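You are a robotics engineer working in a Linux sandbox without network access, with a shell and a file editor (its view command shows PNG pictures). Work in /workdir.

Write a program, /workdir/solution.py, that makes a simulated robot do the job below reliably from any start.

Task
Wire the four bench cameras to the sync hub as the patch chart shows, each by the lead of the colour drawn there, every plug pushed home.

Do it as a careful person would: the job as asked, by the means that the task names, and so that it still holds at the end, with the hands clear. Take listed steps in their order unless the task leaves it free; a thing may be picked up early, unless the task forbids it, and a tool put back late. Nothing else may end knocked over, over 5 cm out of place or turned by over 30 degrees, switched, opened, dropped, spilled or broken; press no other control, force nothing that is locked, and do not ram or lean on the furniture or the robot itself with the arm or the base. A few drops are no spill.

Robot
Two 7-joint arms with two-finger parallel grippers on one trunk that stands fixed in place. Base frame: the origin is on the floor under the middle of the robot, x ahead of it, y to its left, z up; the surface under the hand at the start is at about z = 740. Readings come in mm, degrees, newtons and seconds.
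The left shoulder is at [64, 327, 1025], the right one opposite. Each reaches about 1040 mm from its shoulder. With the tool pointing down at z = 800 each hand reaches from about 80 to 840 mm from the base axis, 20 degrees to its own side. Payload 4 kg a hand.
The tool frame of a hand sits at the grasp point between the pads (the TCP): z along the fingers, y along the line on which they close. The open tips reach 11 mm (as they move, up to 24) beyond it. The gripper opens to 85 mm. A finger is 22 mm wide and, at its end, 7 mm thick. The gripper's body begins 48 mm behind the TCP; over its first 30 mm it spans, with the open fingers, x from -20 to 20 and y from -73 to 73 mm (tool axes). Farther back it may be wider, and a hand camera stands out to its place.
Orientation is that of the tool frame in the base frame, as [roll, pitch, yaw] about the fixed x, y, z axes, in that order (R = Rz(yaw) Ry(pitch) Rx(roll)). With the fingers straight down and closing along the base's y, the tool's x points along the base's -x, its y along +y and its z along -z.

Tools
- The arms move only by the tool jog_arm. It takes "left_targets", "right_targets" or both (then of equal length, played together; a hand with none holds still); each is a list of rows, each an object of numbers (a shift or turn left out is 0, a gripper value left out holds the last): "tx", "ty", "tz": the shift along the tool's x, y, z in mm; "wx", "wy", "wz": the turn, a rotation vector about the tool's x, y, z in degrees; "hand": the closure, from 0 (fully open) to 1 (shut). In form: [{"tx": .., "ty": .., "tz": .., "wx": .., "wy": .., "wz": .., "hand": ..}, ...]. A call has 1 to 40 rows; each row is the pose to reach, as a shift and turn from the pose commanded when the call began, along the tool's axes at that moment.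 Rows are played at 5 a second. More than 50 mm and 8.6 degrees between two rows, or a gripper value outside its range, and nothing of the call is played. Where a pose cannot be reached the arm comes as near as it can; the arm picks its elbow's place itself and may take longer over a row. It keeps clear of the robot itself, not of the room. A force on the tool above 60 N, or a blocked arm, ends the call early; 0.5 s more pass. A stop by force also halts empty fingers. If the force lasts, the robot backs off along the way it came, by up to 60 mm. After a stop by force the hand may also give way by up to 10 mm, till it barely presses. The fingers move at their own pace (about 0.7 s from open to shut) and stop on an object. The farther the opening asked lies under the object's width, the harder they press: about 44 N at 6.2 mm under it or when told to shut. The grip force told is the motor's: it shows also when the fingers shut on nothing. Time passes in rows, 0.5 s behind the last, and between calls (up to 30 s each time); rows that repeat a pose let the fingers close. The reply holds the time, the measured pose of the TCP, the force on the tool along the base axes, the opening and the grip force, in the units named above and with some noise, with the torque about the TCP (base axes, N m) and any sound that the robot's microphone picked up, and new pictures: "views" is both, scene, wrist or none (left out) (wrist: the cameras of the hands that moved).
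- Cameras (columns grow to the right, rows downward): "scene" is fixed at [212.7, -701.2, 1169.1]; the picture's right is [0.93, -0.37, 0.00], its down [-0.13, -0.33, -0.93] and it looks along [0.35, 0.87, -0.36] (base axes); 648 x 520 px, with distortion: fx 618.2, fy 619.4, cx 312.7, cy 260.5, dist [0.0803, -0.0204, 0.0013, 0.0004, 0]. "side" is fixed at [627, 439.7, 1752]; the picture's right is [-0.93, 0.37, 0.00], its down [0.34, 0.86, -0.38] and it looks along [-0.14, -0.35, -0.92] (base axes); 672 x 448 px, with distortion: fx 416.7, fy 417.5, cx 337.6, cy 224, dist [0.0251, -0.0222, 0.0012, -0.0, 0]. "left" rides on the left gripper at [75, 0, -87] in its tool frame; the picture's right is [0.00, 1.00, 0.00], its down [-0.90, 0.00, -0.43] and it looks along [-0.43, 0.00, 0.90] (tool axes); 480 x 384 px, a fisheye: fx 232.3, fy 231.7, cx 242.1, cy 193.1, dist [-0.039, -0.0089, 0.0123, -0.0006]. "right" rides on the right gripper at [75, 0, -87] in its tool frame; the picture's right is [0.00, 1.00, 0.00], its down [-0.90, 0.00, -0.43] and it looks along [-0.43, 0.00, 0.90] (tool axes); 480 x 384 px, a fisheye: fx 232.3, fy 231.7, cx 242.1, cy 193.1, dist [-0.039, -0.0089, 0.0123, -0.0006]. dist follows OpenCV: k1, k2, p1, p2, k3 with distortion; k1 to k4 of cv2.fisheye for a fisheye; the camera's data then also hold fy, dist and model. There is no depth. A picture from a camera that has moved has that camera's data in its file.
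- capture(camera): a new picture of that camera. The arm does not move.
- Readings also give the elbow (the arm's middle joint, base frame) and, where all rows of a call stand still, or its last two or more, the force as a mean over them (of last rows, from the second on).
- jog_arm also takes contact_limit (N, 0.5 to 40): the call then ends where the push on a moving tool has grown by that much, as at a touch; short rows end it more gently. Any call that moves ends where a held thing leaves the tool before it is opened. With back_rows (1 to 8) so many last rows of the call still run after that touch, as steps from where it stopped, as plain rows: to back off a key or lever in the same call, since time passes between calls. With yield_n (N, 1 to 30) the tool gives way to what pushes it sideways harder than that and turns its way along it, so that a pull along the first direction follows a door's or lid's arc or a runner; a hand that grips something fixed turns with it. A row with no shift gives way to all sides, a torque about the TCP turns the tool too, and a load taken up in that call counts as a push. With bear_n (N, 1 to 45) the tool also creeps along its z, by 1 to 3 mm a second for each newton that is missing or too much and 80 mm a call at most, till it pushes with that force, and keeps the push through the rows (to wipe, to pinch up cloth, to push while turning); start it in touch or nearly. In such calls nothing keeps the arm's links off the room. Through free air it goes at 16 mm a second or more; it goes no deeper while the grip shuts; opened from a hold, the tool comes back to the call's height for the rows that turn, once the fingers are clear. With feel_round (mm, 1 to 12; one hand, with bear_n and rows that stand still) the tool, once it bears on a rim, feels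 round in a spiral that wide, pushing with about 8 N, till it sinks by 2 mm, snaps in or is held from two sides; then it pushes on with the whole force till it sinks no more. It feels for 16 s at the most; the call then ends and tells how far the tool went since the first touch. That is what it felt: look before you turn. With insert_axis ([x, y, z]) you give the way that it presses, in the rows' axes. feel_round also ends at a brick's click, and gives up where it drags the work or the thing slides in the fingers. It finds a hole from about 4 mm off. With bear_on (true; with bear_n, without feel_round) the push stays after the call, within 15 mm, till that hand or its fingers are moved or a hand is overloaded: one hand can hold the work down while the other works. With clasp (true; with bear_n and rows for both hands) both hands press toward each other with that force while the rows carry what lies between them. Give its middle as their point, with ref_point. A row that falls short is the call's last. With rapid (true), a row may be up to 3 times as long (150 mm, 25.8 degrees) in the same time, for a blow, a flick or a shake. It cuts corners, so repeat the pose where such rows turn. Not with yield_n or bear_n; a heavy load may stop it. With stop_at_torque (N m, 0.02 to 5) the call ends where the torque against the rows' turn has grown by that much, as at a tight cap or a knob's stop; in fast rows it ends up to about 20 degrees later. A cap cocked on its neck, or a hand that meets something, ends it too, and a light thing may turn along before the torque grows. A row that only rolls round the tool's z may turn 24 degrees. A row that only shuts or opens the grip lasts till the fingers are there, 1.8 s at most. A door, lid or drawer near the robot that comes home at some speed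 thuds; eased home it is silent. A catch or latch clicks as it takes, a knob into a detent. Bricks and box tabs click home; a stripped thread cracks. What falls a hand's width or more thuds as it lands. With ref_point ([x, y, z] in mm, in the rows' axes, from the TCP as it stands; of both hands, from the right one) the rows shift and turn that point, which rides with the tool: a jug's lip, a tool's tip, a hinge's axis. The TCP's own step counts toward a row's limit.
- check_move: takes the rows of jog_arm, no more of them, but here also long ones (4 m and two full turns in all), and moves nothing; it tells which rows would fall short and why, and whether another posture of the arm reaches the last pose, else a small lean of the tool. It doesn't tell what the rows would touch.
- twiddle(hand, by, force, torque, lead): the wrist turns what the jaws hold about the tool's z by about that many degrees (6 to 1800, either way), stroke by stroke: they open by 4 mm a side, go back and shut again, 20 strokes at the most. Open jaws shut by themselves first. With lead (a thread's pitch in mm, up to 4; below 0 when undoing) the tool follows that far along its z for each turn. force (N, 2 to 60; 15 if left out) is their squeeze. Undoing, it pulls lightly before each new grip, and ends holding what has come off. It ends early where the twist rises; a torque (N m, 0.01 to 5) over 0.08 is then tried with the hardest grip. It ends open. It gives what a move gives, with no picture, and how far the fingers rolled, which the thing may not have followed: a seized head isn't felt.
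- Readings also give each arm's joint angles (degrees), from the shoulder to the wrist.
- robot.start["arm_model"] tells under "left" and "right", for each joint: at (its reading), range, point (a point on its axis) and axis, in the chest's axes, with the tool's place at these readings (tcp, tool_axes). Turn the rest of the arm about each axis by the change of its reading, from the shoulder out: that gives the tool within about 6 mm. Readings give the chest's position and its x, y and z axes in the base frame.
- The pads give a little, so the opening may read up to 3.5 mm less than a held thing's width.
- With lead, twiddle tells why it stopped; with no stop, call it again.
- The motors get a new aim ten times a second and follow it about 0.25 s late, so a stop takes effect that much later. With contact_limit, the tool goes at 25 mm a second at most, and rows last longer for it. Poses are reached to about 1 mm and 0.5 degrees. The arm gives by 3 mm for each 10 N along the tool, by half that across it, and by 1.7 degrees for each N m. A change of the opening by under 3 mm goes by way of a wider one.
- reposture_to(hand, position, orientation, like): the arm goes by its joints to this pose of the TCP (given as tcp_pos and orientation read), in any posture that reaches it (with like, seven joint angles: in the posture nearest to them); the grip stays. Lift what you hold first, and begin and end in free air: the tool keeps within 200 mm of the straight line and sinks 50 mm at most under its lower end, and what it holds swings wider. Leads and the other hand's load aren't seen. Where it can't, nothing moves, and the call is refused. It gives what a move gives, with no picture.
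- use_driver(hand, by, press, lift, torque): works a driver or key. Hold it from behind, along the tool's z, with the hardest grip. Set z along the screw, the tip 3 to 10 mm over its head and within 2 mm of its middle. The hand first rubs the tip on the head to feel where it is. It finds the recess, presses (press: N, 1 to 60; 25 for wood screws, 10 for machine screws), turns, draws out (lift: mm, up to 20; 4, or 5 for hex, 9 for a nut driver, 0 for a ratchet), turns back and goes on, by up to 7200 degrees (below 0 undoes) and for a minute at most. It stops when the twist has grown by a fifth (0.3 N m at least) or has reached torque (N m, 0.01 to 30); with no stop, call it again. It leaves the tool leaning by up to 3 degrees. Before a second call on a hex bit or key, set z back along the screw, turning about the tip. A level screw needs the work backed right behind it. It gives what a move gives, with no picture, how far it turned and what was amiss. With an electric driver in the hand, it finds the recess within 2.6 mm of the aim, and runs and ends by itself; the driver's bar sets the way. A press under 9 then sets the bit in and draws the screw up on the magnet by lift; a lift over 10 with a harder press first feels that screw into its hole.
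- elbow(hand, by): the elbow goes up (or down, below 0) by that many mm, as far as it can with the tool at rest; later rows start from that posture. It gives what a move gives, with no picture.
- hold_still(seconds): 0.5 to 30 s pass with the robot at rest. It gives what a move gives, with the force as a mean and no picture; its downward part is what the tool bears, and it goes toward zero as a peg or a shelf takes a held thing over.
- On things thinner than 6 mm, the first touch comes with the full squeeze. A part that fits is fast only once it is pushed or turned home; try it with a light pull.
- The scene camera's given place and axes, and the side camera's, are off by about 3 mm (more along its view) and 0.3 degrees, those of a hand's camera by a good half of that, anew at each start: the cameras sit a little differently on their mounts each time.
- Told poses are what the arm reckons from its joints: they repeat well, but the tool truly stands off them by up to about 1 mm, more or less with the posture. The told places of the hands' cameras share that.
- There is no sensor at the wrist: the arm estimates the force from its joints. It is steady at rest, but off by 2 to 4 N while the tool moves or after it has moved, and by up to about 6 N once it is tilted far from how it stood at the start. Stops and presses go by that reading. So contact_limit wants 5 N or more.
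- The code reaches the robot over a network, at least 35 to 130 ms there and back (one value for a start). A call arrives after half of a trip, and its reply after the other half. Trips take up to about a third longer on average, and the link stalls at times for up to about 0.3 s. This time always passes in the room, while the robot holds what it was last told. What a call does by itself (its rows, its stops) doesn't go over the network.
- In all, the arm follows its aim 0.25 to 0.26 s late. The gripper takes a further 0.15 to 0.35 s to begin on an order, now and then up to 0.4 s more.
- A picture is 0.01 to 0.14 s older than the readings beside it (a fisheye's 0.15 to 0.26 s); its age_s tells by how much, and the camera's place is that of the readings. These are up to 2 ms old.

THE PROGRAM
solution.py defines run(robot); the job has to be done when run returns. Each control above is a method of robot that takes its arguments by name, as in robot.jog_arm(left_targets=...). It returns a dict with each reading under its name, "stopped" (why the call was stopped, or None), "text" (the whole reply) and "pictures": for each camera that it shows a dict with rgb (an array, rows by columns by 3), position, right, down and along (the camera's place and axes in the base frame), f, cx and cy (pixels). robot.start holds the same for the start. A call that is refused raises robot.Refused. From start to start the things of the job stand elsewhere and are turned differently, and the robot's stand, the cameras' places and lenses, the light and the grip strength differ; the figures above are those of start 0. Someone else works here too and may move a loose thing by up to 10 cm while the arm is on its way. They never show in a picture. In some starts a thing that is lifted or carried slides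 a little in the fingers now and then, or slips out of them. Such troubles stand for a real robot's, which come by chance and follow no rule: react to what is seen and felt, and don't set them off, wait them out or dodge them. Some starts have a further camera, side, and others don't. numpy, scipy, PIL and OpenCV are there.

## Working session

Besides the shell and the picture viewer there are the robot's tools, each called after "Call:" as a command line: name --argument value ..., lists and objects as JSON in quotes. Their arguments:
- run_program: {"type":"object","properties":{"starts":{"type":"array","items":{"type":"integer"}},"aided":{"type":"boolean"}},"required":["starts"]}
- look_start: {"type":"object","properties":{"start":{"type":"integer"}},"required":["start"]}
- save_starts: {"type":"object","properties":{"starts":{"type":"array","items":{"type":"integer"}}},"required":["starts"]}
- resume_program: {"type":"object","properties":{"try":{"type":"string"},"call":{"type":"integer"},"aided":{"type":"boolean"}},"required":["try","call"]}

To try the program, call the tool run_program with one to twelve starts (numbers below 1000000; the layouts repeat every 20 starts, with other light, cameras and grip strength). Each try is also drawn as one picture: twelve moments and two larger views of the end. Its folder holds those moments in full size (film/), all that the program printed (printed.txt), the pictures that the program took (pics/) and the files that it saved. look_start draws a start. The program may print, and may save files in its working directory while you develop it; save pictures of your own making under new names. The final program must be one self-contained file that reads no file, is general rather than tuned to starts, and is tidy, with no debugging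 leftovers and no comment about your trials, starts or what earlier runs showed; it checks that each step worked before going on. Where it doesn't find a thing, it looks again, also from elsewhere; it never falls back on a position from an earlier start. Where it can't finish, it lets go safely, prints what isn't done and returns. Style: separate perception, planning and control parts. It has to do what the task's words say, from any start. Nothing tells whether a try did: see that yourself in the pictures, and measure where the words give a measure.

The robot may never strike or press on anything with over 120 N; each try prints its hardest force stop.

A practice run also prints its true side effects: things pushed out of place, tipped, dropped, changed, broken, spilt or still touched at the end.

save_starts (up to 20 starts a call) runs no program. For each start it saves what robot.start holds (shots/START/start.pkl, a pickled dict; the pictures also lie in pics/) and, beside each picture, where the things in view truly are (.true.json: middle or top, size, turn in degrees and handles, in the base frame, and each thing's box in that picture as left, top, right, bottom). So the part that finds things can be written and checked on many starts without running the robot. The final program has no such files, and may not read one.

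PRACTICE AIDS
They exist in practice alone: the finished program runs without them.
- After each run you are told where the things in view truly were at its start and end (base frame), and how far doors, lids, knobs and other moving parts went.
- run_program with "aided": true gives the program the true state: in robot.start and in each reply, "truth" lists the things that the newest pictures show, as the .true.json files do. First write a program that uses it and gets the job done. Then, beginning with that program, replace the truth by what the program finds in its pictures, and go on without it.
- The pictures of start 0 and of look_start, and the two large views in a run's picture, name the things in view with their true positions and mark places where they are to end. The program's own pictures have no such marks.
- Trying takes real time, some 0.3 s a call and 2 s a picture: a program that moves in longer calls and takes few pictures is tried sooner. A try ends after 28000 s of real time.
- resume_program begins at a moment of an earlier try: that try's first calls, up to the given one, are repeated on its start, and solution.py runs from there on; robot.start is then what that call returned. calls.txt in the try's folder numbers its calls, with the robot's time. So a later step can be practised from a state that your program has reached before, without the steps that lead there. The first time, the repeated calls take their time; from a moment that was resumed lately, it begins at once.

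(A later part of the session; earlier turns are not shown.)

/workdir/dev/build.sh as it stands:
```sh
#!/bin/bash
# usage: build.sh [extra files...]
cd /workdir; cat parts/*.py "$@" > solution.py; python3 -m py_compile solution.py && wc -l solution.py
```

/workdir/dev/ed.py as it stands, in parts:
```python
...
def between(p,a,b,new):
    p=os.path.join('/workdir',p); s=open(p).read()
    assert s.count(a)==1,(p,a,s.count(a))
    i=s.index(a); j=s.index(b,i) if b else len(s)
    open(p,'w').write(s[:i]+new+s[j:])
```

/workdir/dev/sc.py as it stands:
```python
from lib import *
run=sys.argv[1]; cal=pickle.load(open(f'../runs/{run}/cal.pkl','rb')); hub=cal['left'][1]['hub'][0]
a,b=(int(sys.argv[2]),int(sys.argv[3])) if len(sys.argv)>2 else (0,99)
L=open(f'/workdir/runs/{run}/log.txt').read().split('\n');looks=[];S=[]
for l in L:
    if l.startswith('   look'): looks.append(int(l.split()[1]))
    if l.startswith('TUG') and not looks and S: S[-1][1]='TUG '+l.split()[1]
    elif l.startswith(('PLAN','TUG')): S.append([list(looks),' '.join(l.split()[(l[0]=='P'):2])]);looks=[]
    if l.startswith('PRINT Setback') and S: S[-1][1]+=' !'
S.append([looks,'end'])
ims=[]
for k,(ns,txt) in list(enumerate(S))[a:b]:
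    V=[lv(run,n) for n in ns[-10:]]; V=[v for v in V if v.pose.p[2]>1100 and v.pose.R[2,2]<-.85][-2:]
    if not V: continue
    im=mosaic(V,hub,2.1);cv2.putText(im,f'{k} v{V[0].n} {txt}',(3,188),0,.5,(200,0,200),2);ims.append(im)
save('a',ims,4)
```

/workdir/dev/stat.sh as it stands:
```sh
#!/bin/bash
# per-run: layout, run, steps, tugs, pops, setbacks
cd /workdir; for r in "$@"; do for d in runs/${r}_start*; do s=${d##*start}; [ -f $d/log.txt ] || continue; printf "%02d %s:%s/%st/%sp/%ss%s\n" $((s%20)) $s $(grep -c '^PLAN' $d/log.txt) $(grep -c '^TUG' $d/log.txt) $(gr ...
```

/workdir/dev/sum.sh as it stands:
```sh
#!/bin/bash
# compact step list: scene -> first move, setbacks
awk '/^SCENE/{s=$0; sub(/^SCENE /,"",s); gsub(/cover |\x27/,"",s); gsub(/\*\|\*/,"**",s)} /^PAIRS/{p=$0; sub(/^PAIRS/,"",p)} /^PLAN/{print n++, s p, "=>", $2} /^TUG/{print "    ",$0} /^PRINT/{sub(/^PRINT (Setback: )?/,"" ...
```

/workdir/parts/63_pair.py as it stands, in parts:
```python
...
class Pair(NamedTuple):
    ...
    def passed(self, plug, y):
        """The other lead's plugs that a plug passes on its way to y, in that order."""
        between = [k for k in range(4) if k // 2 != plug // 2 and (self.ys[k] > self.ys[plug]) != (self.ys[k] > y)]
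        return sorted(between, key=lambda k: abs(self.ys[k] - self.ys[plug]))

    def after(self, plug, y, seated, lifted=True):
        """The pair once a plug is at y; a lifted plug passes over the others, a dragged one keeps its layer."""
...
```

View /workdir/view/a.png

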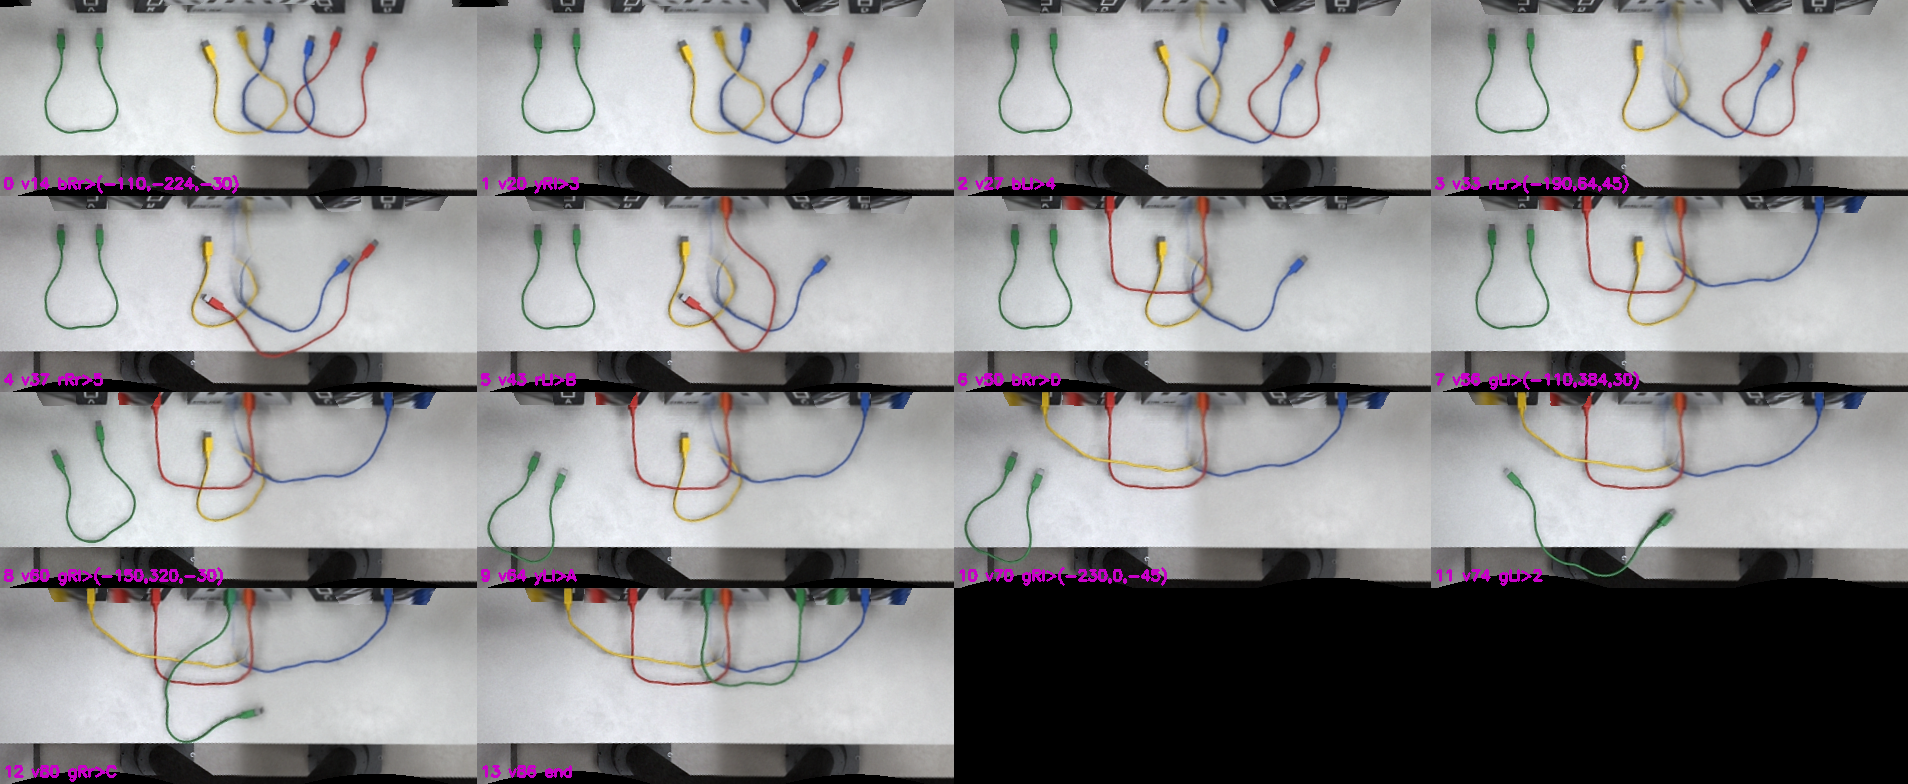

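Call:
run_program --starts '[161,164,166,169,172,176,177,178,165,167,170,179]'

```text
start 161: the program ran to its end; ended at 598 s after 331 calls; force stops 0; side effects: none; picture: runs/027_start161/film.png
truly, at the start (base frame, mm): yellow patch lead middle [377.0, 61.0, 744.0]; yellow plug middle [476.0, 146.0, 746.0], turned -67.0 degrees; yellow plug middle [505.0, 73.0, 747.0], turned -70.0 degrees; red patch lead middle [374.0, -117.0, 744.0]; red plug middle [505.0, -123.0, 746.0], turned -110.0 degrees; red plug middle [474.0, -197.0, 746.0], turned -112.0 degrees; green patch lead middle [377.0, 412.0, 743.0]; green plug middle [500.0, 453.0, 746.0], turned -90.0 degrees; green plug middle [500.0, 373.0, 746.0], turned -90.0 degrees; blue patch lead middle [378.0, -4.0, 745.0]; blue plug middle [513.0, 15.0, 746.0], turned -99.0 degrees; blue plug middle [486.0, -68.0, 747.0], turned -102.0 degrees; patch chart middle [827.0, 162.0, 918.0], turned -86.0 degrees
truly, at the end (base frame, mm): yellow patch lead middle [438.0, 239.0, 759.0]; yellow plug middle [547.0, 390.0, 782.0], turned -90.0 degrees; yellow plug middle [546.0, 97.0, 782.0], turned -91.0 degrees; red patch lead middle [432.0, 155.0, 756.0]; red plug middle [547.0, 270.0, 782.0], turned -90.0 degrees; red plug middle [547.0, 29.0, 782.0], turned -90.0 degrees; green patch lead middle [431.0, 12.0, 758.0]; green plug middle [547.0, 131.0, 782.0], turned -90.0 degrees; green plug middle [546.0, -110.0, 782.0], turned -90.0 degrees; blue patch lead middle [440.0, -84.0, 758.0]; blue plug middle [547.0, 62.0, 782.0], turned -90.0 degrees; blue plug middle [546.0, -230.0, 782.0], turned -90.0 degrees
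All four cameras are wired as the chart shows.

start 164: the program ran to its end; ended at 696 s after 374 calls; force stops 0; side effects: none; picture: runs/027_start164/film.png
truly, at the start (base frame, mm): yellow patch lead middle [292.0, 196.0, 744.0]; yellow plug middle [410.0, 249.0, 746.0], turned -84.0 degrees; yellow plug middle [419.0, 169.0, 746.0], turned -84.0 degrees; red patch lead middle [332.0, -233.0, 743.0]; red plug middle [459.0, -211.0, 746.0], turned -98.0 degrees; red plug middle [448.0, -290.0, 746.0], turned -98.0 degrees; green patch lead middle [273.0, 305.0, 744.0]; green plug middle [381.0, 380.0, 746.0], turned -76.0 degrees; green plug middle [401.0, 297.0, 747.0], turned -73.0 degrees; blue patch lead middle [271.0, -26.0, 743.0]; blue plug middle [380.0, 43.0, 746.0], turned -75.0 degrees; blue plug middle [400.0, -34.0, 746.0], turned -75.0 degrees; patch chart middle [763.0, -2.0, 918.0], turned -75.0 degrees
truly, at the end (base frame, mm): yellow patch lead middle [389.0, 244.0, 757.0]; yellow plug middle [497.0, 390.0, 782.0], turned -90.0 degrees; yellow plug middle [496.0, 97.0, 782.0], turned -91.0 degrees; red patch lead middle [381.0, 150.0, 759.0]; red plug middle [497.0, 270.0, 782.0], turned -90.0 degrees; red plug middle [497.0, 29.0, 782.0], turned -90.0 degrees; green patch lead middle [380.0, 8.0, 757.0]; green plug middle [497.0, 131.0, 782.0], turned -90.0 degrees; green plug middle [496.0, -110.0, 782.0], turned -90.0 degrees; blue patch lead middle [388.0, -80.0, 760.0]; blue plug middle [497.0, 63.0, 782.0], turned -90.0 degrees; blue plug middle [496.0, -230.0, 782.0], turned -90.0 degrees; patch chart middle [763.0, -2.0, 918.0], turned -75.0 degrees
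Setback: the right hand fell short of its goal.
All four cameras are wired as the chart shows.

start 166: the program ran to its end; ended at 607 s after 372 calls; force stops 0; side effects: none; picture: runs/027_start166/film.png
truly, at the start (base frame, mm): yellow patch lead middle [384.0, 15.0, 743.0]; yellow plug middle [478.0, 104.0, 746.0], turned -65.0 degrees; yellow plug middle [512.0, 31.0, 746.0], turned -65.0 degrees; red patch lead middle [303.0, -239.0, 744.0]; red plug middle [427.0, -242.0, 747.0], turned -114.0 degrees; red plug middle [406.0, -338.0, 746.0], turned -118.0 degrees; green patch lead middle [311.0, 288.0, 743.0]; green plug middle [429.0, 341.0, 746.0], turned -84.0 degrees; green plug middle [438.0, 261.0, 746.0], turned -84.0 degrees; blue patch lead middle [304.0, -117.0, 744.0]; blue plug middle [401.0, -24.0, 747.0], turned -62.0 degrees; blue plug middle [428.0, -100.0, 746.0], turned -64.0 degrees; patch chart middle [775.0, 73.0, 918.0], turned -90.0 degrees
truly, at the end (base frame, mm): yellow patch lead middle [438.0, 140.0, 759.0]; yellow plug middle [546.0, 290.0, 782.0], turned -90.0 degrees; yellow plug middle [547.0, -3.0, 782.0], turned -90.0 degrees; red patch lead middle [432.0, 56.0, 756.0]; red plug middle [546.0, 170.0, 782.0], turned -90.0 degrees; red plug middle [546.0, -71.0, 782.0], turned -90.0 degrees; green patch lead middle [431.0, -89.0, 758.0]; green plug middle [546.0, 31.0, 782.0], turned -90.0 degrees; green plug middle [546.0, -210.0, 782.0], turned -90.0 degrees; blue patch lead middle [440.0, -183.0, 758.0]; blue plug middle [547.0, -37.0, 782.0], turned -90.0 degrees; blue plug middle [546.0, -330.0, 782.0], turned -91.0 degrees; patch chart middle [775.0, 73.0, 918.0], turned -90.0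 degrees
Setback: the green plug slipped out of the fingers.
All four cameras are wired as the chart shows.

start 169: the program ran to its end; ended at 478 s after 321 calls; force stops 0; side effects: none; picture: runs/027_start169/film.png
truly, at the start (base frame, mm): yellow patch lead middle [460.0, 105.0, 743.0]; yellow plug middle [589.0, 110.0, 746.0], turned -106.0 degrees; yellow plug middle [567.0, 33.0, 746.0], turned -106.0 degrees; red patch lead middle [486.0, -136.0, 744.0]; red plug middle [613.0, -155.0, 746.0], turned -115.0 degrees; red plug middle [580.0, -227.0, 746.0], turned -116.0 degrees; green patch lead middle [537.0, 317.0, 743.0]; green plug middle [655.0, 371.0, 746.0], turned -83.0 degrees; green plug middle [664.0, 292.0, 746.0], turned -83.0 degrees; blue patch lead middle [486.0, -96.0, 744.0]; blue plug middle [602.0, -31.0, 746.0], turned -79.0 degrees; blue plug middle [613.0, -112.0, 747.0], turned -78.0 degrees
truly, at the end (base frame, mm): yellow patch lead middle [588.0, 190.0, 760.0]; yellow plug middle [697.0, 339.0, 782.0], turned -90.0 degrees; yellow plug middle [696.0, 47.0, 782.0], turned -91.0 degrees; red patch lead middle [582.0, 105.0, 757.0]; red plug middle [697.0, 220.0, 782.0], turned -90.0 degrees; red plug middle [696.0, -21.0, 782.0], turned -90.0 degrees; green patch lead middle [580.0, -38.0, 759.0]; green plug middle [697.0, 80.0, 782.0], turned -90.0 degrees; green plug middle [696.0, -160.0, 782.0], turned -92.0 degrees; blue patch lead middle [590.0, -134.0, 757.0]; blue plug middle [697.0, 12.0, 782.0], turned -90.0 degrees; blue plug middle [696.0, -280.0, 782.0], turned -90.0 degrees; patch chart middle [941.0, -26.0, 918.0], turned -92.0 degrees
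All four cameras are wired as the chart shows.

start 172: the program ran to its end; ended at 493 s after 309 calls; force stops 0; side effects: none; picture: runs/027_start172/film.png
truly, at the start (base frame, mm): yellow patch lead middle [420.0, 1.0, 743.0]; yellow plug middle [516.0, 85.0, 746.0], turned -68.0 degrees; yellow plug middle [552.0, 10.0, 746.0], turned -67.0 degrees; red patch lead middle [454.0, -188.0, 744.0]; red plug middle [584.0, -185.0, 746.0], turned -108.0 degrees; red plug middle [559.0, -261.0, 746.0], turned -108.0 degrees; green patch lead middle [375.0, 275.0, 741.0]; green plug middle [491.0, 333.0, 746.0], turned -82.0 degrees; green plug middle [502.0, 253.0, 746.0], turned -82.0 degrees; blue patch lead middle [427.0, -98.0, 745.0]; blue plug middle [549.0, -48.0, 747.0], turned -83.0 degrees; blue plug middle [551.0, -127.0, 747.0], turned -84.0 degrees
truly, at the end (base frame, mm): yellow patch lead middle [540.0, 193.0, 757.0]; yellow plug middle [647.0, 340.0, 782.0], turned -90.0 degrees; yellow plug middle [646.0, 47.0, 782.0], turned -90.0 degrees; red patch lead middle [531.0, 99.0, 758.0]; red plug middle [647.0, 220.0, 782.0], turned -90.0 degrees; red plug middle [647.0, -21.0, 782.0], turned -90.0 degrees; green patch lead middle [531.0, -37.0, 757.0]; green plug middle [646.0, 81.0, 782.0], turned -90.0 degrees; green plug middle [647.0, -160.0, 782.0], turned -90.0 degrees; blue patch lead middle [539.0, -135.0, 759.0]; blue plug middle [647.0, 13.0, 782.0], turned -90.0 degrees; blue plug middle [646.0, -280.0, 782.0], turned -90.0 degrees
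Setback: the yellow plug slipped out of the fingers.
Setback: the green plug slipped out of the fingers.
All four cameras are wired as the chart shows.

start 176: the program ran to its end; ended at 521 s after 322 calls; force stops 0; side effects: none; picture: runs/027_start176/film.png
truly, at the start (base frame, mm): yellow patch lead middle [345.0, 40.0, 744.0]; yellow plug middle [472.0, 18.0, 746.0], turned -117.0 degrees; yellow plug middle [437.0, -53.0, 747.0], turned -121.0 degrees; red patch lead middle [328.0, -401.0, 743.0]; red plug middle [437.0, -332.0, 746.0], turned -76.0 degrees; red plug middle [457.0, -410.0, 746.0], turned -76.0 degrees; green patch lead middle [249.0, 168.0, 743.0]; green plug middle [378.0, 172.0, 746.0], turned -106.0 degrees; green plug middle [356.0, 97.0, 747.0], turned -106.0 degrees; blue patch lead middle [341.0, -87.0, 743.0]; blue plug middle [469.0, -109.0, 746.0], turned -118.0 degrees; blue plug middle [431.0, -180.0, 746.0], turned -118.0 degrees; patch chart middle [776.0, -172.0, 918.0], turned -79.0 degrees
truly, at the end (base frame, mm): yellow patch lead middle [389.0, 44.0, 757.0]; yellow plug middle [496.0, 190.0, 783.0], turned -89.0 degrees; yellow plug middle [496.0, -103.0, 782.0], turned -90.0 degrees; red patch lead middle [381.0, -50.0, 759.0]; red plug middle [496.0, 70.0, 782.0], turned -90.0 degrees; red plug middle [496.0, -171.0, 782.0], turned -90.0 degrees; green patch lead middle [382.0, -201.0, 757.0]; green plug middle [496.0, -70.0, 782.0], turned -90.0 degrees; green plug middle [496.0, -310.0, 782.0], turned -90.0 degrees; blue patch lead middle [388.0, -280.0, 759.0]; blue plug middle [496.0, -137.0, 782.0], turned -90.0 degrees; blue plug middle [496.0, -430.0, 782.0], turned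 -90.0 degrees
All four cameras are wired as the chart shows.

start 177: the program ran to its end; ended at 405 s after 260 calls; force stops 0; side effects: none; picture: runs/027_start177/film.png
truly, at the start (base frame, mm): yellow patch lead middle [390.0, 52.0, 743.0]; yellow plug middle [516.0, 83.0, 746.0], turned -94.0 degrees; yellow plug middle [510.0, 3.0, 746.0], turned -94.0 degrees; red patch lead middle [409.0, -240.0, 744.0]; red plug middle [538.0, -270.0, 746.0], turned -120.0 degrees; red plug middle [489.0, -341.0, 746.0], turned -123.0 degrees; green patch lead middle [433.0, 315.0, 743.0]; green plug middle [562.0, 299.0, 746.0], turned -115.0 degrees; green plug middle [528.0, 226.0, 746.0], turned -115.0 degrees; blue patch lead middle [378.0, -174.0, 743.0]; blue plug middle [471.0, -84.0, 746.0], turned -65.0 degrees; blue plug middle [505.0, -153.0, 747.0], turned -66.0 degrees
truly, at the end (base frame, mm): yellow patch lead middle [488.0, 89.0, 760.0]; yellow plug middle [597.0, 240.0, 782.0], turned -90.0 degrees; yellow plug middle [596.0, -53.0, 782.0], turned -90.0 degrees; red patch lead middle [482.0, 6.0, 757.0]; red plug middle [597.0, 120.0, 782.0], turned -90.0 degrees; red plug middle [596.0, -121.0, 782.0], turned -91.0 degrees; green patch lead middle [481.0, -140.0, 759.0]; green plug middle [596.0, -20.0, 782.0], turned -90.0 degrees; green plug middle [596.0, -260.0, 782.0], turned -90.0 degrees; blue patch lead middle [490.0, -234.0, 757.0]; blue plug middle [596.0, -88.0, 782.0], turned -90.0 degrees; blue plug middle [596.0, -380.0, 782.0], turned -90.0 degrees
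All four cameras are wired as the chart shows.

start 178: the program ran to its end; ended at 466 s after 296 calls; force stops 0; side effects: none; picture: runs/027_start178/film.png
truly, at the start (base frame, mm): yellow patch lead middle [470.0, 37.0, 743.0]; yellow plug middle [552.0, 139.0, 746.0], turned -56.0 degrees; yellow plug middle [595.0, 72.0, 747.0], turned -60.0 degrees; red patch lead middle [475.0, -255.0, 743.0]; red plug middle [592.0, -201.0, 746.0], turned -83.0 degrees; red plug middle [602.0, -281.0, 746.0], turned -83.0 degrees; green patch lead middle [531.0, 227.0, 743.0]; green plug middle [649.0, 280.0, 746.0], turned -84.0 degrees; green plug middle [658.0, 200.0, 746.0], turned -84.0 degrees; blue patch lead middle [502.0, -5.0, 744.0]; blue plug middle [631.0, 4.0, 746.0], turned -104.0 degrees; blue plug middle [611.0, -74.0, 746.0], turned -104.0 degrees
truly, at the end (base frame, mm): yellow patch lead middle [601.0, 166.0, 759.0]; yellow plug middle [697.0, 340.0, 782.0], turned -90.0 degrees; yellow plug middle [696.0, 47.0, 782.0], turned -90.0 degrees; red patch lead middle [581.0, 97.0, 759.0]; red plug middle [697.0, 219.0, 782.0], turned -90.0 degrees; red plug middle [696.0, -21.0, 782.0], turned -90.0 degrees; green patch lead middle [581.0, -40.0, 757.0]; green plug middle [697.0, 80.0, 782.0], turned -90.0 degrees; green plug middle [696.0, -160.0, 782.0], turned -90.0 degrees; blue patch lead middle [605.0, -101.0, 766.0]; blue plug middle [696.0, 13.0, 782.0], turned -90.0 degrees; blue plug middle [696.0, -280.0, 782.0], turned -90.0 degrees
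All four cameras are wired as the chart shows.

start 165: the program ran to its end; ended at 456 s after 288 calls; force stops 0; side effects: none; picture: runs/027_start165/film.png
truly, at the start (base frame, mm): yellow patch lead middle [320.0, -71.0, 743.0]; yellow plug middle [418.0, 14.0, 746.0], turned -67.0 degrees; yellow plug middle [449.0, -60.0, 746.0], turned -67.0 degrees; red patch lead middle [271.0, -323.0, 743.0]; red plug middle [400.0, -323.0, 746.0], turned -106.0 degrees; red plug middle [376.0, -399.0, 746.0], turned -109.0 degrees; green patch lead middle [319.0, 221.0, 743.0]; green plug middle [434.0, 281.0, 746.0], turned -80.0 degrees; green plug middle [448.0, 202.0, 746.0], turned -80.0 degrees; blue patch lead middle [306.0, -166.0, 744.0]; blue plug middle [409.0, -112.0, 747.0], turned -86.0 degrees; blue plug middle [449.0, -198.0, 746.0], turned -89.0 degrees; patch chart middle [747.0, -43.0, 918.0], turned -88.0 degrees
truly, at the end (base frame, mm): yellow patch lead middle [390.0, 93.0, 757.0]; yellow plug middle [497.0, 240.0, 782.0], turned -90.0 degrees; yellow plug middle [496.0, -53.0, 782.0], turned -90.0 degrees; red patch lead middle [381.0, -3.0, 759.0]; red plug middle [496.0, 120.0, 782.0], turned -89.0 degrees; red plug middle [496.0, -121.0, 782.0], turned -90.0 degrees; green patch lead middle [381.0, -135.0, 758.0]; green plug middle [497.0, -19.0, 782.0], turned -90.0 degrees; green plug middle [496.0, -260.0, 782.0], turned -90.0 degrees; blue patch lead middle [390.0, -233.0, 757.0]; blue plug middle [496.0, -88.0, 782.0], turned -90.0 degrees; blue plug middle [496.0, -380.0, 782.0], turned -90.0 degrees
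All four cameras are wired as the chart shows.

start 167: the program ran to its end; ended at 448 s after 291 calls; force stops 0; side effects: none; picture: runs/027_start167/film.png
truly, at the start (base frame, mm): yellow patch lead middle [316.0, 31.0, 743.0]; yellow plug middle [433.0, 85.0, 746.0], turned -83.0 degrees; yellow plug middle [443.0, 6.0, 746.0], turned -83.0 degrees; red patch lead middle [360.0, -405.0, 743.0]; red plug middle [462.0, -325.0, 746.0], turned -70.0 degrees; red plug middle [489.0, -400.0, 746.0], turned -70.0 degrees; green patch lead middle [366.0, 182.0, 743.0]; green plug middle [489.0, 222.0, 746.0], turned -90.0 degrees; green plug middle [489.0, 142.0, 746.0], turned -90.0 degrees; blue patch lead middle [364.0, -188.0, 743.0]; blue plug middle [478.0, -126.0, 746.0], turned -79.0 degrees; blue plug middle [493.0, -204.0, 746.0], turned -79.0 degrees; patch chart middle [783.0, -93.0, 918.0], turned -90.0 degrees
truly, at the end (base frame, mm): yellow patch lead middle [439.0, 143.0, 756.0]; yellow plug middle [547.0, 290.0, 782.0], turned -90.0 degrees; yellow plug middle [546.0, -3.0, 782.0], turned -90.0 degrees; red patch lead middle [431.0, 46.0, 758.0]; red plug middle [546.0, 170.0, 781.0], turned -90.0 degrees; red plug middle [546.0, -71.0, 782.0], turned -90.0 degrees; green patch lead middle [431.0, -87.0, 758.0]; green plug middle [547.0, 31.0, 782.0], turned -90.0 degrees; green plug middle [546.0, -210.0, 782.0], turned -90.0 degrees; blue patch lead middle [440.0, -183.0, 757.0]; blue plug middle [546.0, -37.0, 782.0], turned -90.0 degrees; blue plug middle [546.0, -330.0, 782.0], turned -90.0 degrees; patch chart middle [783.0, -93.0, 918.0], turned -90.0 degrees
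All four cameras are wired as the chart shows.

start 170: the program ran to its end; ended at 382 s after 254 calls; force stops 0; side effects: none; picture: runs/027_start170/film.png
truly, at the start (base frame, mm): yellow patch lead middle [480.0, 181.0, 743.0]; yellow plug middle [605.0, 213.0, 746.0], turned -93.0 degrees; yellow plug middle [601.0, 133.0, 746.0], turned -94.0 degrees; red patch lead middle [439.0, -289.0, 743.0]; red plug middle [559.0, -240.0, 746.0], turned -86.0 degrees; red plug middle [565.0, -320.0, 746.0], turned -86.0 degrees; green patch lead middle [377.0, 322.0, 741.0]; green plug middle [504.0, 347.0, 746.0], turned -97.0 degrees; green plug middle [495.0, 268.0, 746.0], turned -97.0 degrees; blue patch lead middle [404.0, 45.0, 743.0]; blue plug middle [527.0, 17.0, 746.0], turned -121.0 degrees; blue plug middle [495.0, -51.0, 746.0], turned -120.0 degrees; patch chart middle [900.0, 111.0, 918.0], turned -92.0 degrees
truly, at the end (base frame, mm): yellow patch lead middle [539.0, 193.0, 756.0]; yellow plug middle [647.0, 340.0, 782.0], turned -90.0 degrees; yellow plug middle [647.0, 47.0, 782.0], turned -90.0 degrees; red patch lead middle [531.0, 97.0, 758.0]; red plug middle [647.0, 220.0, 782.0], turned -90.0 degrees; red plug middle [647.0, -21.0, 782.0], turned -90.0 degrees; green patch lead middle [531.0, -43.0, 758.0]; green plug middle [647.0, 81.0, 782.0], turned -90.0 degrees; green plug middle [646.0, -160.0, 782.0], turned -90.0 degrees; blue patch lead middle [540.0, -133.0, 757.0]; blue plug middle [646.0, 12.0, 782.0], turned -90.0 degrees; blue plug middle [646.0, -280.0, 782.0], turned -90.0 degrees; patch chart middle [900.0, 111.0, 918.0], turned -92.0 degrees
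All four cameras are wired as the chart shows.

start 179: the program ran to its end; ended at 475 s after 310 calls; force stops 0; side effects: none; picture: runs/027_start179/film.png
truly, at the start (base frame, mm): yellow patch lead middle [481.0, 126.0, 743.0]; yellow plug middle [610.0, 133.0, 746.0], turned -105.0 degrees; yellow plug middle [590.0, 56.0, 746.0], turned -105.0 degrees; red patch lead middle [472.0, -286.0, 743.0]; red plug middle [611.0, -274.0, 746.0], turned -126.0 degrees; red plug middle [565.0, -339.0, 746.0], turned -126.0 degrees; green patch lead middle [466.0, 291.0, 743.0]; green plug middle [593.0, 318.0, 746.0], turned -96.0 degrees; green plug middle [584.0, 238.0, 746.0], turned -96.0 degrees; blue patch lead middle [426.0, -163.0, 743.0]; blue plug middle [551.0, -131.0, 746.0], turned -93.0 degrees; blue plug middle [546.0, -210.0, 746.0], turned -93.0 degrees
truly, at the end (base frame, mm): yellow patch lead middle [539.0, 94.0, 758.0]; yellow plug middle [647.0, 240.0, 782.0], turned -90.0 degrees; yellow plug middle [646.0, -53.0, 782.0], turned -90.0 degrees; red patch lead middle [533.0, -23.0, 760.0]; red plug middle [646.0, 119.0, 782.0], turned -90.0 degrees; red plug middle [646.0, -121.0, 782.0], turned -90.0 degrees; green patch lead middle [530.0, -142.0, 760.0]; green plug middle [646.0, -20.0, 782.0], turned -90.0 degrees; green plug middle [646.0, -260.0, 783.0], turned -90.0 degrees; blue patch lead middle [540.0, -234.0, 757.0]; blue plug middle [646.0, -88.0, 782.0], turned -90.0 degrees; blue plug middle [646.0, -380.0, 782.0], turned -90.0 degrees
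All four cameras are wired as the chart shows.
```

```bash
cd /workdir; rm -rf /tmp/parts_v8; cp -r parts /tmp/parts_v8; cp solution.py /tmp/solution_run027_dev.py; dev/stat.sh 027 | tr '\n' ' '; echo; for s in 161 164 166 178; do echo == $s; dev/sum.sh 027_start$s | cut -c1-175; done; grep -h mem runs/027*/log.txt | sort -k2 -n | tail -1;  grep -h mem runs/027*/log.txt | sort -k3 -n | tail -1
```

```text
 01  161:16 04  164:19/1t/1s 05  165:13 06  166:16/1s 07  167:12 09  169:12 10  170:11 12  172:14/2s 16  176:16 17  177:12 18  178:13 19  179:12 
== 161
0 y:-71,70,20|-40,-1,20 r:-40,-207,-18|-70,-281,-21 g:-48,373,2|-47,292,0 b:-32,-65,-6|-58,-150,-12 [] yb2y rb2b => yRl>(-110,-96,-15)
1 y:-72,70,26|-100,-93,2 r:-40,-207,-18|-71,-282,-22 g:-48,373,2|-47,293,1 b:-33,-64,-2|-74,-151,-10 [] yb1b rb2b => bRr>(-190,-224,-45)
2 y:-72,69,22|-136,-112,-17 r:-94,-180,-15|-131,-262,-22 g:-48,373,2|-47,293,1 b:-33,-64,-2|-187,-224,-48 [bR<r0.2] yr0r yb1b rb1r => bLr>(-230,-160,0)
3 y:-72,71,29|-136,-112,-16 r:-94,-180,-15|-130,-262,-22 g:-48,373,3|-47,292,1 b:-222,-168,-25|-189,-195,-10 [] yr0r rb1r => yRl>(-70,-64,0)
4 y:-72,70,21|-66,-63,-1 r:-92,-183,-15|-130,-263,-22 g:-49,372,1|-49,292,0 b:-221,-168,-26|-189,-195,-9 [] rb1r => yRl>3
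5 y:-73,65,-3|* r:-92,-183,-15|-130,-262,-21 g:-48,373,2|-47,293,1 b:-221,-168,-26|-189,-195,-9 [] rb1r => rLr>(-70,-96,0)
6 y:-73,64,-3|* r:-67,-94,11|-131,-262,-20 g:-48,373,2|-47,292,0 b:-209,-162,-27|-188,-195,-9 [] rb0r => rRr>(-150,-128,-15)
7 y:-72,67,4|* r:-67,-95,13|-141,-119,26 g:-48,373,2|-47,292,1 b:-213,-149,-24|-188,-195,-8 [bL<r0.9, bR<r0.2] rb0r => rLl>B
8 y:-72,65,-6|* r:*|-103,-144,-56 g:-48,373,2|-47,293,1 b:-193,-18,22|-187,-194,-8 [bL<y0.4, bL<r0.2] yr0r rb1r => rRr>5
9 y:-72,64,-8|* r:** g:-48,372,2|-47,292,1 b:-123,-12,27|-185,-196,-10 [bL<y1.0, bL<r1.0] yr0r rb1r => bLl>4
10 y:-72,64,-8|* r:** g:-48,372,1|-47,292,0 b:*|-182,-205,-63 [] yr0r rb1r => bRr>D
11 y:-71,64,-8|* r:** g:-48,372,1|-47,292,0 b:** [] yr0r rb1r => gRl>(-110,320,-15)
12 y:-72,64,-8|* r:** g:-50,370,-10|-108,320,-12 b:** [] yr0r rb1r => yLl>A
13 y:** r:** g:-49,371,-9|-108,320,-12 b:** [] yr1* rb1r => gRl>(-190,0,-45)
14 y:** r:** g:-89,329,40|-190,1,-55 b:** [] yr1* rg1 rb1r => gLl>2
15 y:** r:** g:*|-180,-36,-55 b:** [] yr1* yg1g rg0g rb1r gb1 => gRr>C
     ! All four cameras are wired as the chart shows.
== 164
0 y:-88,170,5|-79,90,3 r:-34,-293,-8|-46,-373,-10 g:-117,303,15|-97,221,16 b:-114,-34,17|-94,-112,16 [] yg2g => bLl>4
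1 y:-88,170,5|-79,91,4 r:-34,-294,-8|-46,-373,-10 g:-117,303,14|-97,221,16 b:*|-89,-118,-7 [] yg2g => gRl(-5,0)>(-190,128,-30)
2 y:-115,172,5|-80,90,-1 r:-34,-294,-8|-46,-373,-10 g:-118,303,21|-178,125,-19 b:*|-89,-118,-7 [] yg1y => yRr>(-190,64,-15)
3 y:-115,172,5|-190,63,-16 r:-34,-294,-8|-46,-374,-9 g:-118,303,21|-177,125,-18 b:*|-90,-119,-8 [] yg1y => yLl(-5,0)>(-190,384,45)
4 y:-190,384,45|-185,59,-43 r:-34,-294,-7|-46,-374,-9 g:-118,302,21|-177,124,-18 b:*|-90,-118,-8 [] yg0y => gLl(5,0)>(-70,192,-30)
5 y:-190,384,46|-185,59,-43 r:-34,-294,-7|-46,-373,-9 g:-70,192,-29|-173,115,-40 b:*|-90,-118,-8 [] => yRr>(-70,32,-45)
6 y:-194,382,66|-67,35,-41 r:-34,-294,-8|-46,-374,-10 g:-71,192,-30|-144,94,-49 b:*|-90,-118,-7 [gR<y0.6] => yLl(-5,0)>(-110,320,45)
7 y:-105,319,36|-69,39,-37 r:-34,-294,-8|-46,-374,-10 g:-64,181,-42|-142,92,-59 b:*|-89,-118,-8 [gR<y0.9] => yRl>3
8 y:-118,313,56|* r:-34,-294,-8|-46,-374,-10 g:-55,180,-37|-68,62,-44 b:*|-89,-118,-8 [] => yLl>A
9 y:** r:-34,-294,-7|-46,-374,-10 g:-25,153,-69|-65,61,-69 b:*|-89,-118,-8 [] => gRr>C
     TUG green ('left', (-45, 250, 87), (-120, 299, 87))
10 y:** r:-34,-294,-7|-46,-374,-10 g:-85,204,-62|-64,123,-50 b:*|-89,-118,-7 [] => gRr>C
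     ! the right hand fell short of its goal.
11 y:** r:-34,-293,-8|-46,-373,-10 g:-85,204,-62|-64,124,-50 b:*|-89,-118,-8 [] => gRr(5,0)>C
12 y:** r:-34,-293,-7|-46,-373,-9 g:-28,95,35|* b:*|-89,-117,-8 [] yg1g gb0g => gLl>2
13 y:** r:-34,-293,-7|-46,-373,-10 g:** b:*|-85,-122,-17 [] yg1g gb0g => rLr>(-110,-224,15)
14 y:** r:-107,-227,16|-46,-374,-10 g:** b:*|-85,-123,-17 [] yg1g gb0g => rRr>(-70,-288,30)
15 y:** r:-106,-225,19|-65,-291,27 g:** b:*|-85,-123,-17 [] yg1g gb0g => rLr>(-70,96,45)
16 y:** r:-74,96,51|-67,-292,-59 g:** b:*|-85,-123,-17 [] yr1r yg1g rg0r rb0r gb0g => rRr>5
17 y:** r:-74,95,41|* g:** b:*|-85,-124,-20 [] yr1r yg1g rg1r rb1r gb0g => rLl>B
18 y:** r:** g:** b:*|-85,-123,-20 [] yr1r yg1g rg1r rb1r gb0g => bRr>D
     ! All four cameras are wired as the chart shows.
== 166
0 y:-69,127,24|-34,54,22 r:-122,-227,-22|-142,-323,-28 g:-119,361,8|-110,281,6 b:-147,-1,28|-123,-72,28 [] yb0b rb2r => rLr>(-230,-64,45)
1 y:-69,127,24|-41,61,28 r:-233,-63,47|-143,-323,-30 g:-119,361,8|-110,281,6 b:-147,-1,28|-123,-73,28 [] yb0b rb1b => bLl>(-70,224,45)
2 y:-70,126,24|-40,62,28 r:-231,-28,53|-143,-322,-29 g:-119,360,8|-110,280,6 b:-81,196,47|-111,-87,-25 [rL<b0.3] yb0b rb1b => bRl>(-150,160,-15)
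3 y:-69,127,24|-34,54,22 r:-236,-21,58|-143,-322,-29 g:-119,361,8|-110,281,6 b:-82,176,-4|-145,165,17 [] => rLl>(-150,32,45)
4 y:-69,127,24|-34,54,22 r:-150,30,46|-144,-322,-48 g:-119,361,8|-110,281,6 b:-82,176,-5|-145,164,17 [] => rRr>5
5 y:-69,127,23|-34,54,21 r:-148,31,34|* g:-118,361,8|-109,281,6 b:-82,175,-5|-145,164,18 [] => bRl>(-70,-128,-45)
6 y:-70,127,23|-40,62,28 r:-148,32,34|* g:-119,361,8|-110,281,6 b:-80,179,35|-73,-125,-47 [] yb0b rb0b => bLl>4
7 y:-69,127,23|-34,54,21 r:-146,35,28|* g:-118,361,8|-109,281,6 b:*|-60,-103,-14 [] yb0b rb1b => bRr>D
8 y:-69,127,23|-34,54,21 r:-148,36,38|* g:-119,361,8|-109,281,6 b:** [] yb0b rb1b => rLl>B
9 y:-70,127,23|-34,54,22 r:** g:-119,361,8|-110,281,6 b:** [] yr0r rb1b => yRl>3
10 y:-69,128,23|* r:** g:-118,361,8|-109,281,6 b:** [] yr0r rb1b => gRl>(-110,32,-45)
     ! the green plug slipped out of the fingers.
11 y:-69,127,23|* r:** g:-118,361,8|-107,278,5 b:** [] yr0r rb1b => gRl(5,0)>(-110,32,-45)
12 y:-69,127,23|* r:** g:-118,364,44|-109,30,-46 b:** [] yr0r yg1g rg1g rb1b => gLl>(-190,160,15)
13 y:-69,127,22|* r:** g:-190,159,13|-113,46,-12 b:** [] yr0r yg1g rg0g rb1b => gRr>C
14 y:-69,127,23|* r:** g:-226,154,90|* b:** [] yr0r yg0g rg1 rb1b gb1g => gLl>2
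15 y:-69,127,23|* r:** g:** b:** [] yr0r yg1g rg1g rb1b gb1g => yLl>A
     ! All four cameras are wired as the chart shows.
== 178
0 y:-145,116,34|-101,49,29 r:-103,-233,8|-93,-313,6 g:-46,252,6|-38,171,5 b:-64,-32,-11|-84,-110,-12 [] yb2y => bLl>(-190,32,30)
1 y:-195,89,13|-257,44,17 r:-103,-233,8|-94,-313,6 g:-46,252,6|-38,172,5 b:-187,33,28|-123,-95,0 [] => bLl>4
2 y:-191,94,10|-117,91,38 r:-103,-233,8|-94,-313,6 g:-47,251,6|-38,171,4 b:*|-70,-114,-2 [] => yRl>3
3 y:-171,115,26|* r:-103,-233,8|-94,-313,6 g:-46,251,6|-38,171,5 b:*|-64,-118,-11 [yL<g0.4] => gRl>(-150,192,-30)
4 y:-158,121,34|* r:-103,-233,8|-94,-313,6 g:-50,248,-16|-148,193,-29 b:*|-64,-118,-11 [] => yLl>(-70,192,30)
5 y:-69,194,35|* r:-103,-233,8|-94,-313,6 g:-50,248,-16|-149,193,-29 b:*|-62,-123,-26 [] yg1 => gRl>(-70,-64,-45)
6 y:-69,194,35|* r:-104,-233,8|-94,-313,6 g:-48,251,32|-70,-67,-52 b:*|-62,-123,-26 [] yg0g gb1g => gLl>2
7 y:-69,194,35|* r:-103,-233,8|-94,-313,6 g:*|-69,-63,-17 b:*|-62,-122,-26 [] yg1g gb1g => gRr>C
8 y:-69,194,35|* r:-104,-233,8|-94,-313,6 g:** b:*|-62,-122,-26 [] yg1g gb0g => yLl>A
9 y:** r:-103,-233,8|-94,-313,6 g:** b:*|-62,-122,-26 [] yg1g gb0g => rLr>(-230,64,45)
10 y:** r:-229,61,47|-130,-266,-41 g:** b:*|-61,-123,-26 [] yr1 yg1g gb0g => rRr>5
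11 y:** r:-230,72,75|* g:** b:*|-62,-123,-26 [] yr1 yg1g rg1r rb1r gb0g => rLl>B
12 y:** r:** g:** b:*|-62,-123,-26 [] yr1r yg1g rg1r rb1r gb0g => bRr>D
     ! All four cameras are wired as the chart shows.
  mem 384 84
  mem 328 232
```

```bash
cd /workdir/dev; python3 sc.py 027_start164 0 12; grep -B6 'fell short' ../runs/027_start164/log.txt | cut -c1-220
```

```text
PAIRS
PLAN gRr>C gLl>2 rLr>(-110,-224,15) rRr>(-70,-288,30) rLr>(-70,96,45) rRr>5 rLl>B bRr>D 15.7
  mem 328 212
   #202 r 458.9 14 [432.8 217.8 844.6] -50.2 F [1.  0.4 0.8] w 26.0 E [255, -3, 1203] j [60, 65, -8, 36, 21, 86, 63]
   look 65 right
   #204 r 462.0 2 [433.4 218.2 818. ] -50.2 F [-1.  -1.4  1.7] w 26.0 E [334, -31, 1136] j [49, 75, -61, 37, 70, 95, 49] right hand out of reach, approached as far as the arm can: row 2 (row 2: the arm would meet the oth
PRINT Setback: the right hand fell short of its goal.
```

View /workdir/view/a.png

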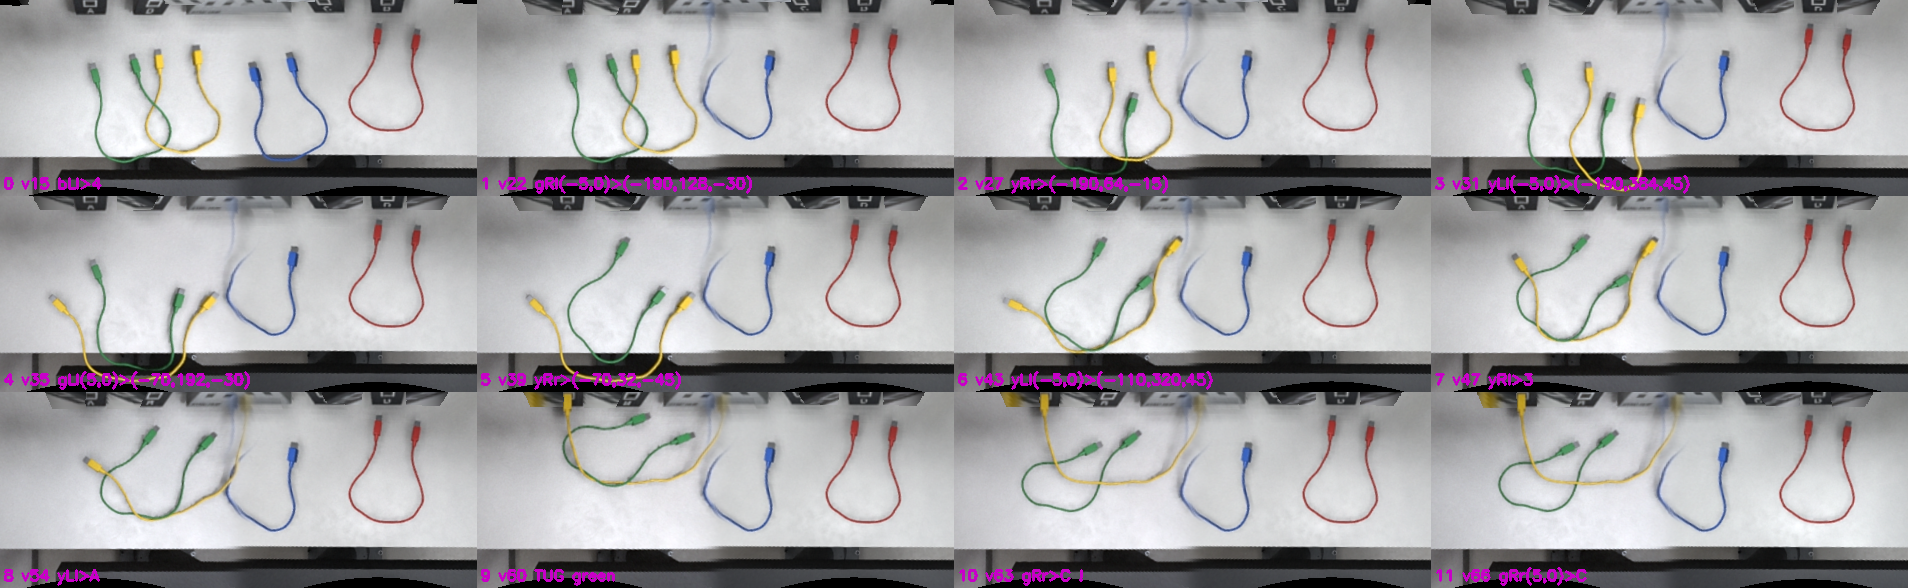

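```bash
cd /workdir/dev; cat > /tmp/e.py <<'E'
from ed import *
between('parts/63_pair.py','        lead, passed, mate_loose =','\n\n@lru_cache(maxsize=40000)\ndef pair_snags',
"""        lead, passed, mate_loose = plug // 2, self.passed(plug, y), not self.seated[plug ^ 1]
        hooked, beneath = after.crossings > 1, self.upper in (1 - lead, self.BOTH) and self.crossings < 2
        laid_down, other_loose = not after.seated[plug], not all(self.seated[k] for k in range(4) if k // 2 != lead)
        rough = laid_down or other_loose or (passed and mate_loose)
        exposure = 0.2 + 2.0 * mate_loose + (4.5 if rough else 2.0 if hooked else 0.8 * bool(passed))
        pull = 1 if passed else min(max((abs(y - self.ys[plug]) - 30) / 120, 0.7 if laid_down else 0.15), 1)
        return exposure * pull * (after.crossings if hooked else beneath)
""")
E
PYTHONPATH=. python3 /tmp/e.py; export OMP_NUM_THREADS=1;  V=1 python3 t36.py 1 4 6 9 12 16 17 18; grep '^PLAN' ../runs/027_start164/log.txt | head -4
```

```text
1 39.2 yR>(-110,-96) bR>(-110,-224) bL>(-190,-192) yR>3 rL>(-70,-96) rR>(-150,-128) rL>B rR>5 bL>4 bR>D gR>(-110,320) yL>A gR>(-110,0) gL>2 gR>C
4 24.3 bL>4 gR>(-70,-64) gL>(-150,-32) yL>A yR>3 gL>2 gR>(-70,-224) rL>(-150,0) rR>5 rL>B gR>C bR>D
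6 38.6 rL>(-230,-64) bL>(-190,320) bR>(-70,224) yR>3 rR>(-70,-128) rL>B bR>(-70,-64) bL>4 bR>D gR>(-150,0) gL>2 gR>C rR>5 yL>A
9 31.6 bR>(-190,-192) yR>3 bL>4 rL>(-70,-96) rR>(-150,-128) rL>B rR>5 gR>(-70,128) gL>(-190,160) bR>D gR>C gL>2 yL>A
12 31.0 bR>(-150,-224) yR>3 yL>(-70,192) bL>4 gR>(-110,-96) gL>2 gR>C yL>A rL>(-230,32) rR>5 rL>B bR>D
16 34.6 bL>4 gR>(-190,-32) yR>3 gL>2 gR>C yL>A rL>(-70,96) rR>(-70,-128) rL>B rR>(-70,96) bR>D rR>5
17 26.3 bR>(-70,-256) bL>4 yR>3 rL>(-110,64) rR>5 rL>B bR>D gL>(-110,352) gR>(-230,-32) gL>2 gR>C yL>A
18 35.4 yR>(-190,-64) bL>(-110,32) yR>3 bL>4 rR>(-70,-384) rL>(-110,-320) bR>D gR>(-150,0) gL>2 gR>C yL>A rL>(-110,0) rR>5 rL>B
1:39.2 4:24.3 6:38.6 9:31.6 12:31.0 16:34.6 17:26.3 18:35.4 | mean 32.63 time 20.9
PLAN bLl>4 gRl(5,0)>(-70,-64,-45) yLl>A gLl>2 gRr>(-70,-224,-45) rLr>(-150,0,45) rRr>5 rLl>B gRr>C bRr>D yRl>3 37.8
PLAN gRl(-5,0)>(-190,128,-30) yRl>3 yLl>(-110,96,30) gRl(-5,0)>(-70,192,15) gRl>(-150,-32,-45) gLl(15,10)>2 gRr>C yLl>A rLr>(-110,-224,15) rRr>(-70,-288,30) rLr>(-70,96,45) rRr>5 rLl>B bRr>D 36.8
PLAN yRr>(-190,64,-15) gRr>(-110,64,-30) yLl(5,0)>A gRl>(-110,-64,-45) gLl>(-70,192,30) yRr>3 gLl>2 gRr>C rLr>(-110,-224,15) rRr>(-70,-288,30) rLr>(-70,96,45) rRr>5 rLl>B bRr>D 36.1
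PLAN yLl(-5,0)>(-190,384,45) gLl(5,0)>(-70,192,-30) yRl(5,0)>(-70,288,15) gRr>C gLl>2 yLl(-5,0)>(-110,384,0) yRl>3 yLl>A rLr>(-110,-224,15) rRr>(-70,-288,30) rLr>(-70,96,45) rRr>5 rLl>B bRr>D 36.3
```

```bash
cd /workdir/dev; ./build.sh dev/dbg_save.py; rm -rf /tmp/parts_v9; cp -r ../parts /tmp/parts_v9
```

```text
2203 solution.py
```

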